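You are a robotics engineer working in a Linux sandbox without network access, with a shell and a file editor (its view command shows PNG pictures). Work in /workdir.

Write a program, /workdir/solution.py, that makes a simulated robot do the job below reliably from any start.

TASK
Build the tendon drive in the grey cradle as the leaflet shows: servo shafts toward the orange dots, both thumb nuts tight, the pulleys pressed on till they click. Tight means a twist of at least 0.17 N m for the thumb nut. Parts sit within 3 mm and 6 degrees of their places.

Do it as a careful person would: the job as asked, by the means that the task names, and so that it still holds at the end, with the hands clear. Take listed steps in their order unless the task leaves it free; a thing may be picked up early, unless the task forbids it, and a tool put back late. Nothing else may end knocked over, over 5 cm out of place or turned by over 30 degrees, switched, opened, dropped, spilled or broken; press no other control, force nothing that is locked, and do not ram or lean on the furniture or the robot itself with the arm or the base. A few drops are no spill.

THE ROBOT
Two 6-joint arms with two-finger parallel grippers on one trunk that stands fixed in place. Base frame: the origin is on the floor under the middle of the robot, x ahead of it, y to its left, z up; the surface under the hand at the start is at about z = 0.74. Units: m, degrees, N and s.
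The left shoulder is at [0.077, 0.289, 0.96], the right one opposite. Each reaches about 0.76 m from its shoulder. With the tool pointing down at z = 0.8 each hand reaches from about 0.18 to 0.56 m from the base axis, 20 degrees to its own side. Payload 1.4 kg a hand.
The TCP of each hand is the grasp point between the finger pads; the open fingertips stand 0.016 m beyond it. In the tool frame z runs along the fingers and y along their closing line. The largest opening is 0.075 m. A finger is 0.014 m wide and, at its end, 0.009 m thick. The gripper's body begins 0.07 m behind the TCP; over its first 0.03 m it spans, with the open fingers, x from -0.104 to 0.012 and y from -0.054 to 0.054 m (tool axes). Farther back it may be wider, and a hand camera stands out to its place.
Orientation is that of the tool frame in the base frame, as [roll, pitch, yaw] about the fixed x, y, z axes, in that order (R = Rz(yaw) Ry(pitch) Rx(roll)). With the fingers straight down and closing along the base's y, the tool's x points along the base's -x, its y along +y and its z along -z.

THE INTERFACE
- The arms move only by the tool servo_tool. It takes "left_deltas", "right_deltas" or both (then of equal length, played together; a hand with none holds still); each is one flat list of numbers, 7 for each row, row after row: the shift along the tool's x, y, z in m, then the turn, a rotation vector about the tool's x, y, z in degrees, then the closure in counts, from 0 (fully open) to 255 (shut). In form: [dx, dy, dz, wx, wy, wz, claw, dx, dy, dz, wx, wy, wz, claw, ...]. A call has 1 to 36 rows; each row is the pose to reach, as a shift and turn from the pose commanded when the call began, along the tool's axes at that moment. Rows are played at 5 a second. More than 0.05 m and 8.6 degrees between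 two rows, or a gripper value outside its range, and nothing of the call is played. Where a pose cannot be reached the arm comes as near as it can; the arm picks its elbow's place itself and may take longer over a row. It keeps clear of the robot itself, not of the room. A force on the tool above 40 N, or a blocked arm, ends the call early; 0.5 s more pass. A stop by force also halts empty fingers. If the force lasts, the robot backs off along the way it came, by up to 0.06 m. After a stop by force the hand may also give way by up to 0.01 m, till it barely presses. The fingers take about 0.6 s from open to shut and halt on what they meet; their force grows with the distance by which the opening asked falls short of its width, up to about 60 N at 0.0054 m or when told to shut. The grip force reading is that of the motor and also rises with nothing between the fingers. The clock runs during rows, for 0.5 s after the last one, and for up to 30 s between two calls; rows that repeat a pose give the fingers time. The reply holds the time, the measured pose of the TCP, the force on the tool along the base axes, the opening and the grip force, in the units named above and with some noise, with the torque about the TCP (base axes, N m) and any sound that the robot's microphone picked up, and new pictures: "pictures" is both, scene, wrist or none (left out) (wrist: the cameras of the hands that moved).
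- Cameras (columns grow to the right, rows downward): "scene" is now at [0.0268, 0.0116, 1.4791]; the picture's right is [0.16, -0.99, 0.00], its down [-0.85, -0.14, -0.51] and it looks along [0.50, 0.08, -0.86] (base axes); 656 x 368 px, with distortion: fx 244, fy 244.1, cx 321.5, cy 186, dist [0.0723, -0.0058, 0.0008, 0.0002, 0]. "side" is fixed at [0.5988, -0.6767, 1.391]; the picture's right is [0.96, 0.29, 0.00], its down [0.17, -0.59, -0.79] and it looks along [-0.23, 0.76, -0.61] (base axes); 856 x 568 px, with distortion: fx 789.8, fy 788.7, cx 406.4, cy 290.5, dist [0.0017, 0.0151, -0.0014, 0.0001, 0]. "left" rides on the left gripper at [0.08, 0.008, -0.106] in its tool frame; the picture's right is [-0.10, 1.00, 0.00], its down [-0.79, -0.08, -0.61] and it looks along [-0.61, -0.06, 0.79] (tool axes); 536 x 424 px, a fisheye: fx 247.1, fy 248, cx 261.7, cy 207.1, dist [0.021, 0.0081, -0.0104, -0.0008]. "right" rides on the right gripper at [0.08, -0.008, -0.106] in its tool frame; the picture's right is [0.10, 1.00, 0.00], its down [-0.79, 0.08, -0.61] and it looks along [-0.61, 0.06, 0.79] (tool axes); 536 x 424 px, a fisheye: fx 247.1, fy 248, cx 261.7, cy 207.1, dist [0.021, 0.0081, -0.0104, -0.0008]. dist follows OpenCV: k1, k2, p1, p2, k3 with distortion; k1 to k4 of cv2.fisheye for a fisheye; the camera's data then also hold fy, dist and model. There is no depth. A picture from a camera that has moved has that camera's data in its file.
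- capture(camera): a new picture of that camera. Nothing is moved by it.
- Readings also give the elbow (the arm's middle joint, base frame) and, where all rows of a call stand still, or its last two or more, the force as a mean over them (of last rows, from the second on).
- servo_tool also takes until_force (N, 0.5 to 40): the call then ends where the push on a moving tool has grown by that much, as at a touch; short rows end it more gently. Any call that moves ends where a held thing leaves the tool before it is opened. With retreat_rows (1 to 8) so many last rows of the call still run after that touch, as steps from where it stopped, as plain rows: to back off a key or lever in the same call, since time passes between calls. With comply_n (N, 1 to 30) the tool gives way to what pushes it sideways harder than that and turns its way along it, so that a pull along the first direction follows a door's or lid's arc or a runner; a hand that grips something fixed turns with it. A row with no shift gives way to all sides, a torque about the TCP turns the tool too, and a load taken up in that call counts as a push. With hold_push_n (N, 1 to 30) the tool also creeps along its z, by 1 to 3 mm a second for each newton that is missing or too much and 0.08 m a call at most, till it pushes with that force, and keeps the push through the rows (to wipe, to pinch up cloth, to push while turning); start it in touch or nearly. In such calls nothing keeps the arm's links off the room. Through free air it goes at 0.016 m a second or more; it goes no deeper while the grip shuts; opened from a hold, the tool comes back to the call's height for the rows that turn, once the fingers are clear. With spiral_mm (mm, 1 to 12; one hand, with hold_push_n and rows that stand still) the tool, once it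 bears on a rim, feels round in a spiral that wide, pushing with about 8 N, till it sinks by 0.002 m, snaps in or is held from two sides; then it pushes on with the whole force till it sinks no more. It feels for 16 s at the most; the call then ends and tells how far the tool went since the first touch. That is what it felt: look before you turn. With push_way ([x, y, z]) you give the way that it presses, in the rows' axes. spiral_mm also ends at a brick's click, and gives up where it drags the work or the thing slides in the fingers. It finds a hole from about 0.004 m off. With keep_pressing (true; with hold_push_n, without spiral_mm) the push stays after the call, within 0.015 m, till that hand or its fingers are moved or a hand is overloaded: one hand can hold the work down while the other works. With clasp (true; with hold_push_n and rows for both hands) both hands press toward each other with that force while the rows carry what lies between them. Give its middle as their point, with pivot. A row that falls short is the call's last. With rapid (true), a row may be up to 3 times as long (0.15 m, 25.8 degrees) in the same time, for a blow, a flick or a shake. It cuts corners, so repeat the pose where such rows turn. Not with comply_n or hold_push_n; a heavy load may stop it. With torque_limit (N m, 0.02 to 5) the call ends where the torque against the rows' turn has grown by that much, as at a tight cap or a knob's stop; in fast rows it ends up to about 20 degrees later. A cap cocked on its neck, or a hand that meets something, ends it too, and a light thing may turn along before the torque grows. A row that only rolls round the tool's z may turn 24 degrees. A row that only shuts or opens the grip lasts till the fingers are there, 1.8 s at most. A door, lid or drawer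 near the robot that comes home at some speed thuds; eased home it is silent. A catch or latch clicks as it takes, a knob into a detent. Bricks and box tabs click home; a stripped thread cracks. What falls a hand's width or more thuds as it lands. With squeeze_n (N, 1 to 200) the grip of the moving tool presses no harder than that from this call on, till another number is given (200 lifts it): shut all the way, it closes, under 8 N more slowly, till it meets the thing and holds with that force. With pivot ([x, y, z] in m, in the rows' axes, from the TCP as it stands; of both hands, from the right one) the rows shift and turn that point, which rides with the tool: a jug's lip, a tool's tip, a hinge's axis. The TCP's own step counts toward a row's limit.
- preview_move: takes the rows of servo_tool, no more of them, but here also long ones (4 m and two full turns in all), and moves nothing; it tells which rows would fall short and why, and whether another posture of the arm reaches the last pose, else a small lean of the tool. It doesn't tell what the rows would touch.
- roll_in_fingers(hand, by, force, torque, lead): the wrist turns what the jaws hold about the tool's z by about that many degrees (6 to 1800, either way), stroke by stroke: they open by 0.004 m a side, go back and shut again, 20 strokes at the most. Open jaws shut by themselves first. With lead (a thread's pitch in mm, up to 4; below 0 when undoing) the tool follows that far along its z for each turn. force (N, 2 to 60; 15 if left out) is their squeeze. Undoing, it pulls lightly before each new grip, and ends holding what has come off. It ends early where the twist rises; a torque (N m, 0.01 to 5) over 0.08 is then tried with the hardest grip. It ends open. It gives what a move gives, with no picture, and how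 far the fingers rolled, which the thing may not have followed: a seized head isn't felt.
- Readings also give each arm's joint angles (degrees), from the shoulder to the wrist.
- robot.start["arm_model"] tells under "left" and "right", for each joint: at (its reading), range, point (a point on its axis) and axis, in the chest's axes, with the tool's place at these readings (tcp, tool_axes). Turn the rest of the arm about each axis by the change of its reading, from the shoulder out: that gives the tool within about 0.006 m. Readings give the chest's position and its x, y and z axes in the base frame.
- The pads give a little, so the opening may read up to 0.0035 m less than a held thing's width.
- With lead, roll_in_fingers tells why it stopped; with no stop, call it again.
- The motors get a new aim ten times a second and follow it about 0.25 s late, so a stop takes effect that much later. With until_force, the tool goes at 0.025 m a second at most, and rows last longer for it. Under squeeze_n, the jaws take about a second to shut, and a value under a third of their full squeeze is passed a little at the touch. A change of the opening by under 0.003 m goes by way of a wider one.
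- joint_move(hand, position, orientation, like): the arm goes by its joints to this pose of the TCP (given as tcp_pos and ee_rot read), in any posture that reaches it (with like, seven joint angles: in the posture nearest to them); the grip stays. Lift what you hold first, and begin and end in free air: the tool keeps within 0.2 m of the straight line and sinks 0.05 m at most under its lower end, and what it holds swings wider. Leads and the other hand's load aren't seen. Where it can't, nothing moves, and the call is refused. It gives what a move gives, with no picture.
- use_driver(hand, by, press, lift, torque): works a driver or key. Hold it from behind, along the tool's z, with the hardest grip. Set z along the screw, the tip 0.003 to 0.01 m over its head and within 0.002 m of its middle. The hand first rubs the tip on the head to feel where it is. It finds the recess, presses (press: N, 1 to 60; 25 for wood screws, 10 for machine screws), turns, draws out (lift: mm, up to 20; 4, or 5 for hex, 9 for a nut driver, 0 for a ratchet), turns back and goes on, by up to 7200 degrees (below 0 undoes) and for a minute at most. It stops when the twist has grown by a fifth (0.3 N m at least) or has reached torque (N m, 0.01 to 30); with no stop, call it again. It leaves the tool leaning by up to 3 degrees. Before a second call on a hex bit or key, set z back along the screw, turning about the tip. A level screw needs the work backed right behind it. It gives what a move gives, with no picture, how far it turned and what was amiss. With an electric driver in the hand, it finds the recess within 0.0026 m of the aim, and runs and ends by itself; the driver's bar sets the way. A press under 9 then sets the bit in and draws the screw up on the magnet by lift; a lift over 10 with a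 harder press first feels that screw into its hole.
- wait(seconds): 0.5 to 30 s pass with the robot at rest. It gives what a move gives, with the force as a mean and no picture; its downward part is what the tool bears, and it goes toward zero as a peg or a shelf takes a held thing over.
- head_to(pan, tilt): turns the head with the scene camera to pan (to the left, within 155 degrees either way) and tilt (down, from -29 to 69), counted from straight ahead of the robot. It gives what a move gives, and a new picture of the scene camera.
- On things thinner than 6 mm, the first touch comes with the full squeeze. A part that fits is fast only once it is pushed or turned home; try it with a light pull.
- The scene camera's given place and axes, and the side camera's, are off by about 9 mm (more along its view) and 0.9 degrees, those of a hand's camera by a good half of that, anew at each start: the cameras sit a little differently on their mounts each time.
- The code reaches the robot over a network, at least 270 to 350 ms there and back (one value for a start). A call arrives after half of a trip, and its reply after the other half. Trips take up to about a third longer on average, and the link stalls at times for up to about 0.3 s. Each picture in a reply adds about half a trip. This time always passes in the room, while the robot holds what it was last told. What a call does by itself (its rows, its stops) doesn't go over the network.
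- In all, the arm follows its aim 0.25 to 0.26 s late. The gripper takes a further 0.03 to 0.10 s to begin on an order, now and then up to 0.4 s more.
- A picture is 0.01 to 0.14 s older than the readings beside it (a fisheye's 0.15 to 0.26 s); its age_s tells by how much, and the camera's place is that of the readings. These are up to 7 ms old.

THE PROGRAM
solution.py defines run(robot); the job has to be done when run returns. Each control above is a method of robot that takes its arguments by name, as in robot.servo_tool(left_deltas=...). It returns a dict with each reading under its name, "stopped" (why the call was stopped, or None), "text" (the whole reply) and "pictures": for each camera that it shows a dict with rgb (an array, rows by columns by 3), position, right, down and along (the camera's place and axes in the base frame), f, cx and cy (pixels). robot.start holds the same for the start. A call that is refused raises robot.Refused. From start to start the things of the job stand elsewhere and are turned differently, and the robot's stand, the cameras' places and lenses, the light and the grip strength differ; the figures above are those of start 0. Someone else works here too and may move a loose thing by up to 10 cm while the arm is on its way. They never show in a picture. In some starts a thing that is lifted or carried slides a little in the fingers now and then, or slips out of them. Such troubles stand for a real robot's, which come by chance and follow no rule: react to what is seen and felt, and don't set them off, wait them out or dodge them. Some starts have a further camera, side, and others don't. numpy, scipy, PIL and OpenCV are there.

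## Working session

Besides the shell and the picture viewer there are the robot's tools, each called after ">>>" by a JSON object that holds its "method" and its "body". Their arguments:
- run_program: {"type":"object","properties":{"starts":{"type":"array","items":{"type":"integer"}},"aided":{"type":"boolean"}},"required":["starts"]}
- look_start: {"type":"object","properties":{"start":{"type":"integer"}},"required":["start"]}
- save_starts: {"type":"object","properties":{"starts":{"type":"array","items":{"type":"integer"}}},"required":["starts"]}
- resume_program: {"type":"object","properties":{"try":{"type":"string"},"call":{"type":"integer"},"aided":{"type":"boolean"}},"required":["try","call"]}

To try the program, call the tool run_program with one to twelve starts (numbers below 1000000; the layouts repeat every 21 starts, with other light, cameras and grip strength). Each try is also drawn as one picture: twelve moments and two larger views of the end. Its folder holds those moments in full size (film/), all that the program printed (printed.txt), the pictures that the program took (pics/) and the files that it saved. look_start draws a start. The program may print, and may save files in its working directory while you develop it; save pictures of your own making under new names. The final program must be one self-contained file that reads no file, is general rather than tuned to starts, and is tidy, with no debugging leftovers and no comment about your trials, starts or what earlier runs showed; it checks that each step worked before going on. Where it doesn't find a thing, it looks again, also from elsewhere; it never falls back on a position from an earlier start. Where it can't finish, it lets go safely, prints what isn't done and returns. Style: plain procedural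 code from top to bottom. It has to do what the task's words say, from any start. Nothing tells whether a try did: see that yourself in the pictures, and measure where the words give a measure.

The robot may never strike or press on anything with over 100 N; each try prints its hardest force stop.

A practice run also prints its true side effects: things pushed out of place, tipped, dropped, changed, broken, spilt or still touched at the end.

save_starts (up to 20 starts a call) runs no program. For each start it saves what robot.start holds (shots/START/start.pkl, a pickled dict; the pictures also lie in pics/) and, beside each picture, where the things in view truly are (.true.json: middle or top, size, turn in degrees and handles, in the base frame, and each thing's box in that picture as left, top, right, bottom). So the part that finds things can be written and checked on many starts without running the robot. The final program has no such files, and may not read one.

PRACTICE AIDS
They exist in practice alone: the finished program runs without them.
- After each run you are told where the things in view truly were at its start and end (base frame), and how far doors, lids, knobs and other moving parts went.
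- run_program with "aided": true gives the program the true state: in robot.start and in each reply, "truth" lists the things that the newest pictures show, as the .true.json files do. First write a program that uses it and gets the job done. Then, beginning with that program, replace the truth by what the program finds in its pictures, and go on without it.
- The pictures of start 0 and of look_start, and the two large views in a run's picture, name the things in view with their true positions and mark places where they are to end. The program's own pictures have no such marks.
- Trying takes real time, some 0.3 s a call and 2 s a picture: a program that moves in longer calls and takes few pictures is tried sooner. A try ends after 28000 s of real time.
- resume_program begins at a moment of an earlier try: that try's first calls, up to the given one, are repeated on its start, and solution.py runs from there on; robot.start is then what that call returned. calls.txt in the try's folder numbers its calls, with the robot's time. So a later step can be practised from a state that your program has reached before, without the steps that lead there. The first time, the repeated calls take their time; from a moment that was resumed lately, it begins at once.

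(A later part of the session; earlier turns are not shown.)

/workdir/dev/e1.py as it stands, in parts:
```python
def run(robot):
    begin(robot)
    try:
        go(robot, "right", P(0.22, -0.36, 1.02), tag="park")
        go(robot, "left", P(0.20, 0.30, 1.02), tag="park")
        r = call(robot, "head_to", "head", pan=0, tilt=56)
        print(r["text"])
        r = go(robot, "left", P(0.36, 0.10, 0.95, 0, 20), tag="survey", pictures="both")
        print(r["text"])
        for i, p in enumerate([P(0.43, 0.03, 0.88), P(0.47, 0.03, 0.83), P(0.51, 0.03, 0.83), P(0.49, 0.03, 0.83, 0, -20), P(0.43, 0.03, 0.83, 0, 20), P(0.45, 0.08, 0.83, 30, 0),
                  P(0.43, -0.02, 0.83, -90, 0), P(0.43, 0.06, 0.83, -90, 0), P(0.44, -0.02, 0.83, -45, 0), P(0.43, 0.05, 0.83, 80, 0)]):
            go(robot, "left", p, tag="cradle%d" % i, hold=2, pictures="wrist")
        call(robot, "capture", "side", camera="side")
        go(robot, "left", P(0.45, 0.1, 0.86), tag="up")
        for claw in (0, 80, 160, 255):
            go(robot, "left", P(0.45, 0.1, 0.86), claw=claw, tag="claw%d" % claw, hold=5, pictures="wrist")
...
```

View /workdir/runs/004_start0/film.png

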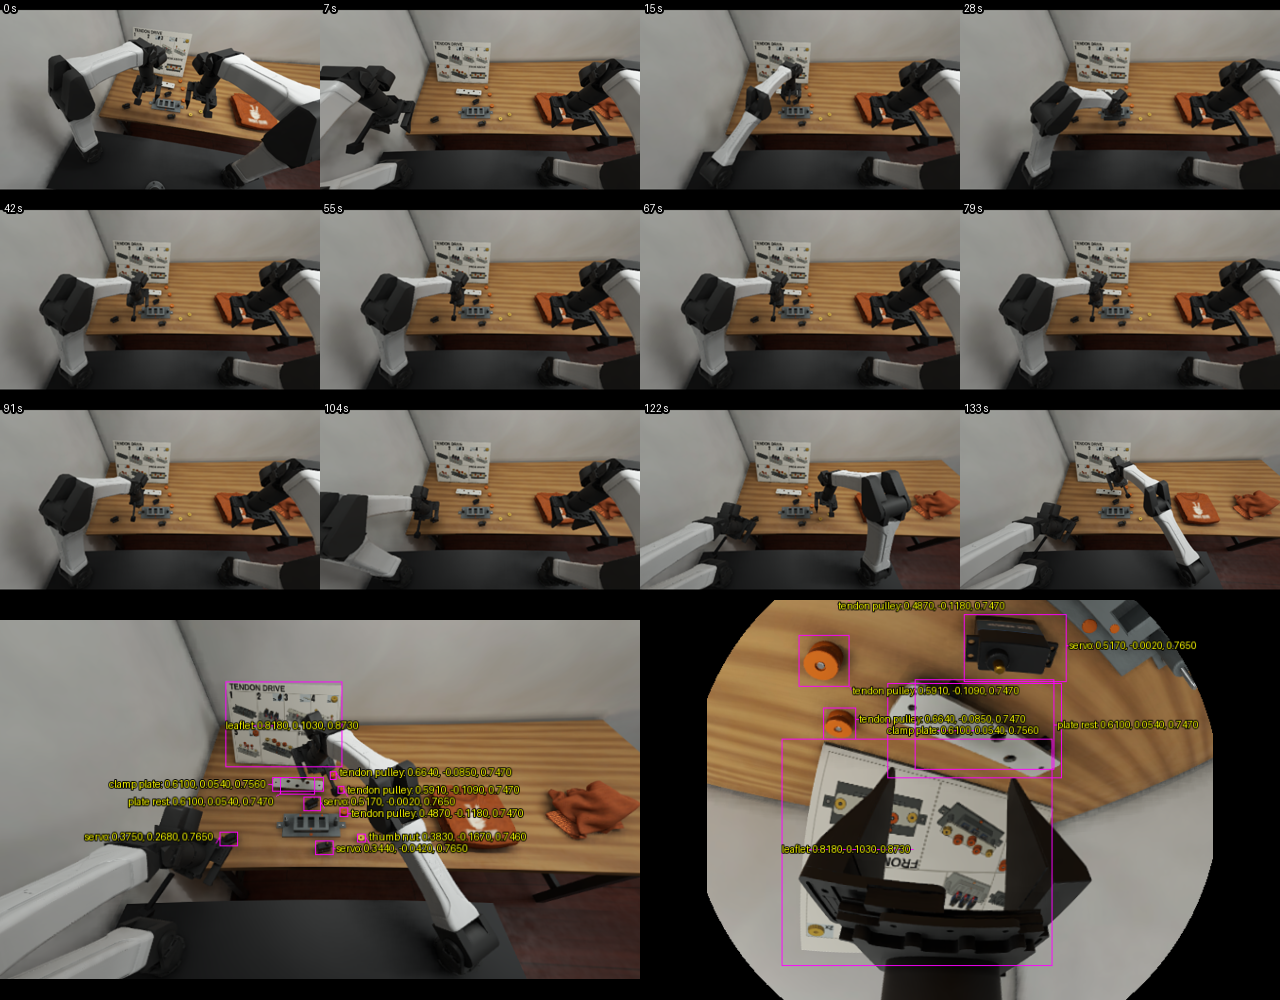

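```bash
cd /workdir; cat > dev/tools.py <<'E'
import sys,pickle,glob,json,os
import numpy as np,cv2
from PIL import Image
np.set_printoptions(precision=4,suppress=True,linewidth=160)
def load(run):
    d=sorted(glob.glob(f'/workdir/runs/{run}*'))[0]
    return pickle.load(open(d+'/log.pkl','rb'))
def sheet(ims,name,cols=3,scale=1.0,labels=None):
    ims=[cv2.resize(np.ascontiguousarray(i),None,fx=scale,fy=scale,interpolation=cv2.INTER_CUBIC if scale>=1 else cv2.INTER_AREA) for i in ims]
    h=max(i.shape[0] for i in ims);w=max(i.shape[1] for i in ims)
    rows=(len(ims)+cols-1)//cols
    W=np.zeros((rows*h,min(cols,len(ims))*w,3),np.uint8)
    for k,i in enumerate(ims):
        if i.ndim==2:i=np.dstack([i]*3)
        i=i.copy()
        if labels: cv2.putText(i,str(labels[k]),(4,16),0,0.5,(0,255,0),1,cv2.LINE_AA)
        W[k//cols*h:k//cols*h+i.shape[0],k%cols*w:k%cols*w+i.shape[1]]=i
    Image.fromarray(W).save(f'/workdir/tmp/{name}.png')
def pics(L,cams=('left','right')):
    return [(i,e['tag'],c,p) for i,e in enumerate(L) for c,p in e['reply'].get('pictures',{}).items() if c in cams]
def gam(im,g=0.6): return (255*(im/255.0)**g).astype(np.uint8)
E
python3 -c "
import sys;sys.path.insert(0,'dev')
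from tools import *
L=load('004')
print(L[6]['reply']['text'],L[6]['reply']['stopped']);print(L[7]['reply']['text'][:600]);print(L[7]['reply'].keys())
P=pics(L)[2:]
sheet([p[3]['rgb'] for p in P[:12]],'a',3,1,[p[:2] for p in P])
sheet([p[3]['rgb'] for p in P[12:]],'b',3,1,[p[:2] for p in P[12:]])
"; ls runs/004_start0/film; du -sh runs/004_start0; df -h . | tail -1
```

```text
time_s: 13.6
left_tcp_pos: [0.4689, 0.0285, 0.8395]
left_ee_rot: [-179.6, 1.4, -180.0]
left_wrist_force: [-3.2, 1.1, 2.1]
left_torque: [0.01, -0.11, 0.05]
left_finger_gap: 0.075
left_grip_force: 0.1
left_joint angles: [31.1, 75.4, 0.0, 16.0, 87.2, 90.4, 31.1]
left_elbow: [0.2966, 0.1572, 1.027]
left hand out of reach, approached as far as the arm can: row 3 (row 3: joint 4 at its end (1 is at the shoulder); short by 0.006 m and 0.0 degrees)
right_tcp_pos: [0.2197, -0.3603, 1.0188]
right_ee_rot: [-179.8, -0.1, -179.9]
right_wrist_force: [0.3, 0.7, -0.3]
right_torque: [-0.07, 0.01, -0.02]
right_finger_gap: 0.0747
right_grip_force: 0.0
right_joint angles: [-16.3, -12.3, 0.0, 106.7, 85.6, 90.3, -16.3]
right_elbow: [0.0258, -0.2882, 1.2178]
left joints allow a turn about the tool's z of: [0.0, -80.0]
chest position: [0.0001, -0.0, 0.96]
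chest axes: [[1.0, 0.0, 0.0], [0.0, 1.0, 0.0], [0.0, 0.0, 1.0]]
head pan, tilt: [0.1, 56.0] None
time_s: 14.8
left_tcp_pos: [0.4687, 0.0293, 0.8348]
left_ee_rot: [-179.8, 1.1, 180.0]
left_wrist_force: [-1.9, 1.0, 0.0]
left_torque: [-0.03, -0.11, -0.01]
left_finger_gap: 0.075
left_grip_force: 0.0
left_joint angles: [31.0, 76.0, 0.0, 15.9, 87.1, 90.4, 31.0]
left_elbow: [0.2952, 0.159, 1.024]
left hand out of reach, approached as far as the arm can: row 1 (row 1: joint 4 at its end (1 is at the shoulder); short by 0.019 m and 0.0 degrees)
right_tcp_pos: [0.2197, -0.3602, 1.0188]
right_ee_rot: [-179.8, -0.1, -179.9]
right_wrist_force: [0.7, -0.6, -1.6]
right_torque: [-0.04, -0.04, -0.01]
righ
dict_keys(['stopped', 'text', 'time_s', 'left_tcp_pos', 'left_ee_rot', 'left_wrist_force', 'left_torque', 'left_finger_gap', 'left_grip_force', 'left_joint angles', 'left_elbow', 'left hand out of reach, approached as far as the arm can', 'right_tcp_pos', 'right_ee_rot', 'right_wrist_force', 'right_torque', 'right_finger_gap', 'right_grip_force', 'right_joint angles', 'right_elbow', "left joints allow a turn about the tool's z of", 'chest position', 'chest axes', 'head pan, tilt', 'truth', 'pictures'])
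00_0s.png
01_7s.png
02_15s.png
03_28s.png
04_42s.png
05_55s.png
06_67s.png
07_79s.png
08_91s.png
09_104s.png
10_122s.png
11_133s.png
39M	runs/004_start0
/dev/vda        252G  1.6G   80G   2% /
```

View /workdir/tmp/a.png

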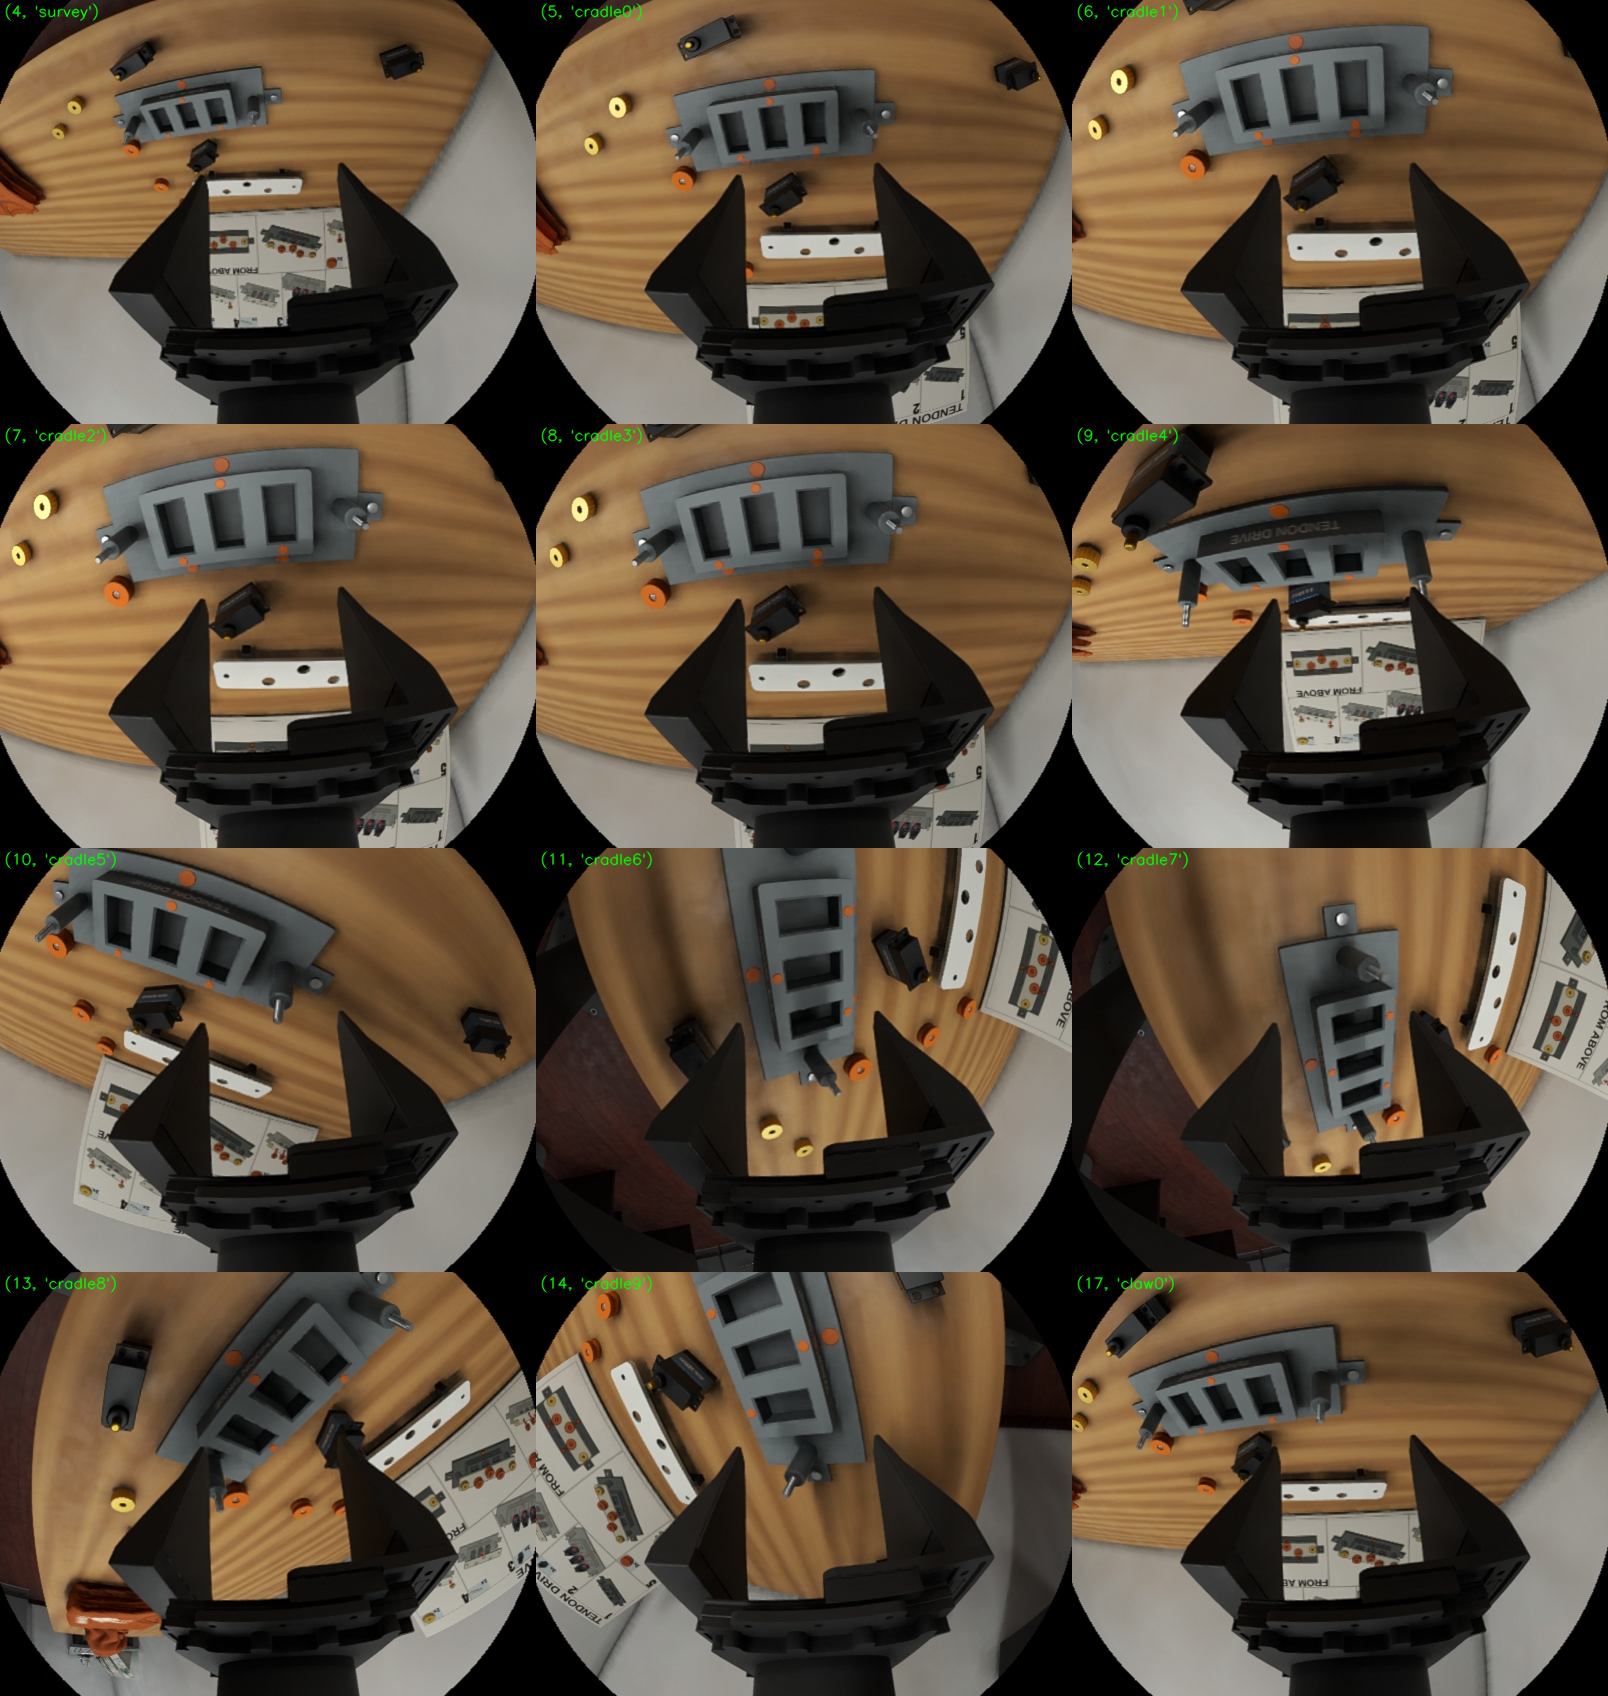

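View /workdir/tmp/b.png

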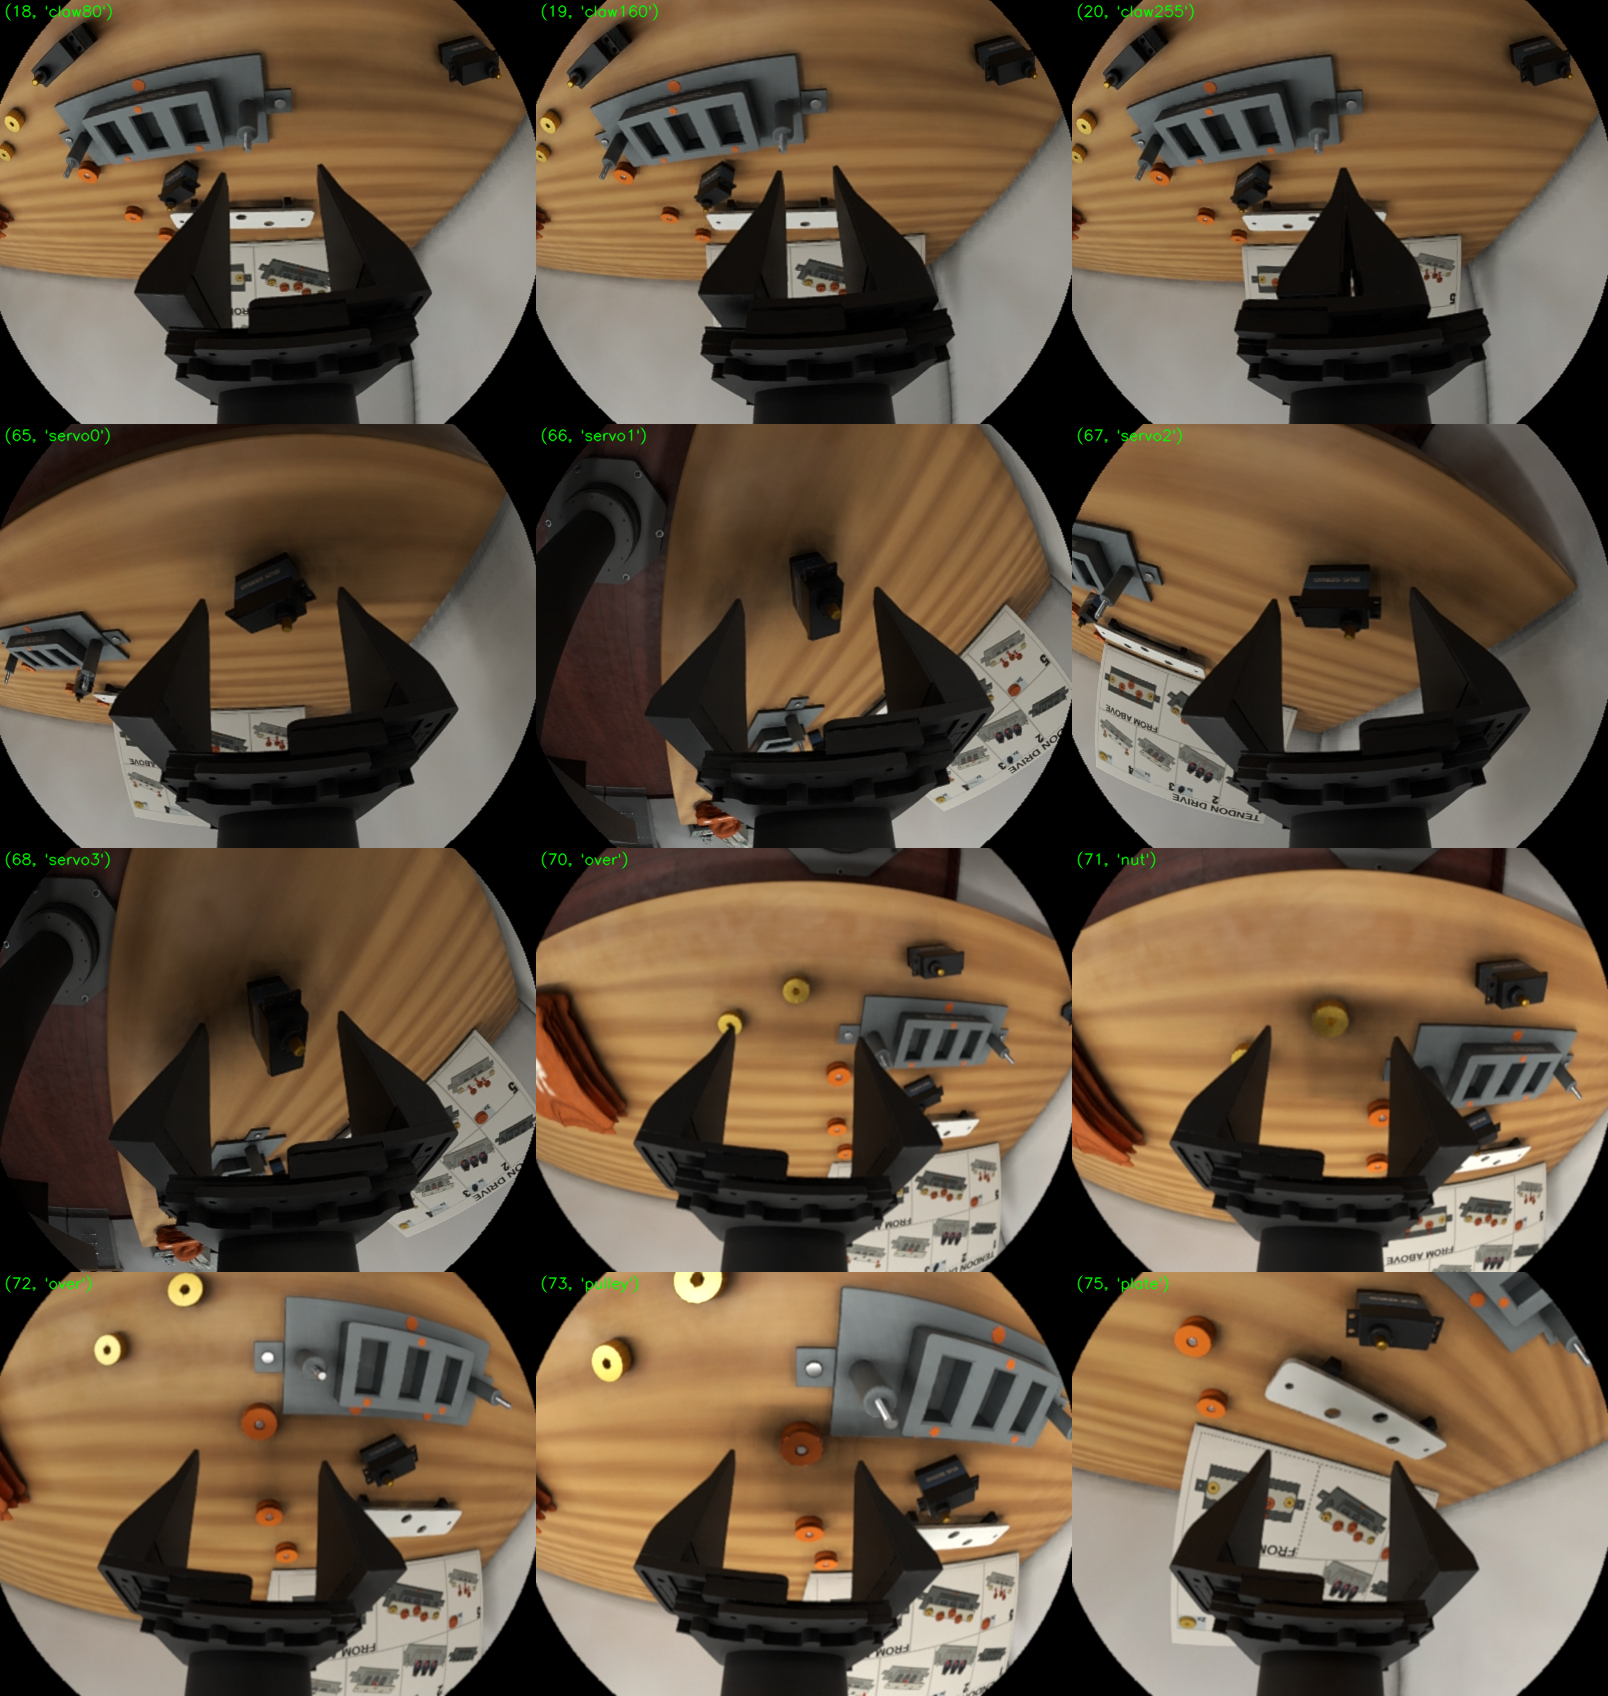

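```bash
cd /workdir; python3 -c "
import sys;sys.path.insert(0,'dev')
from tools import *
L=load('004')
print([(i,e['tag']) for i,e in enumerate(L) if e['name']=='capture'], L[15]['reply'].keys())
g=lambda i,c:L[i]['reply']['pictures'][c]['rgb']
sheet([gam(g(7,'left')[10:230,80:400]),gam(g(9,'left')[0:220,80:400]),gam(g(67,'left')[90:310,120:440]),gam(g(73,'right')[20:240,200:520])],'a',2,3)
sheet([gam(g(15,'side')[100:450,230:620]),gam(g(21,'side')[100:450,230:620]),gam(g(76,'side')[100:450,300:690]),gam(g(3,'scene')[:350,130:520],1)],'b',2,2.3)
"
```

```text
[(15, 'side'), (21, 'side'), (76, 'side')] dict_keys(['stopped', 'text', 'taken', 'truth', 'pictures'])
```

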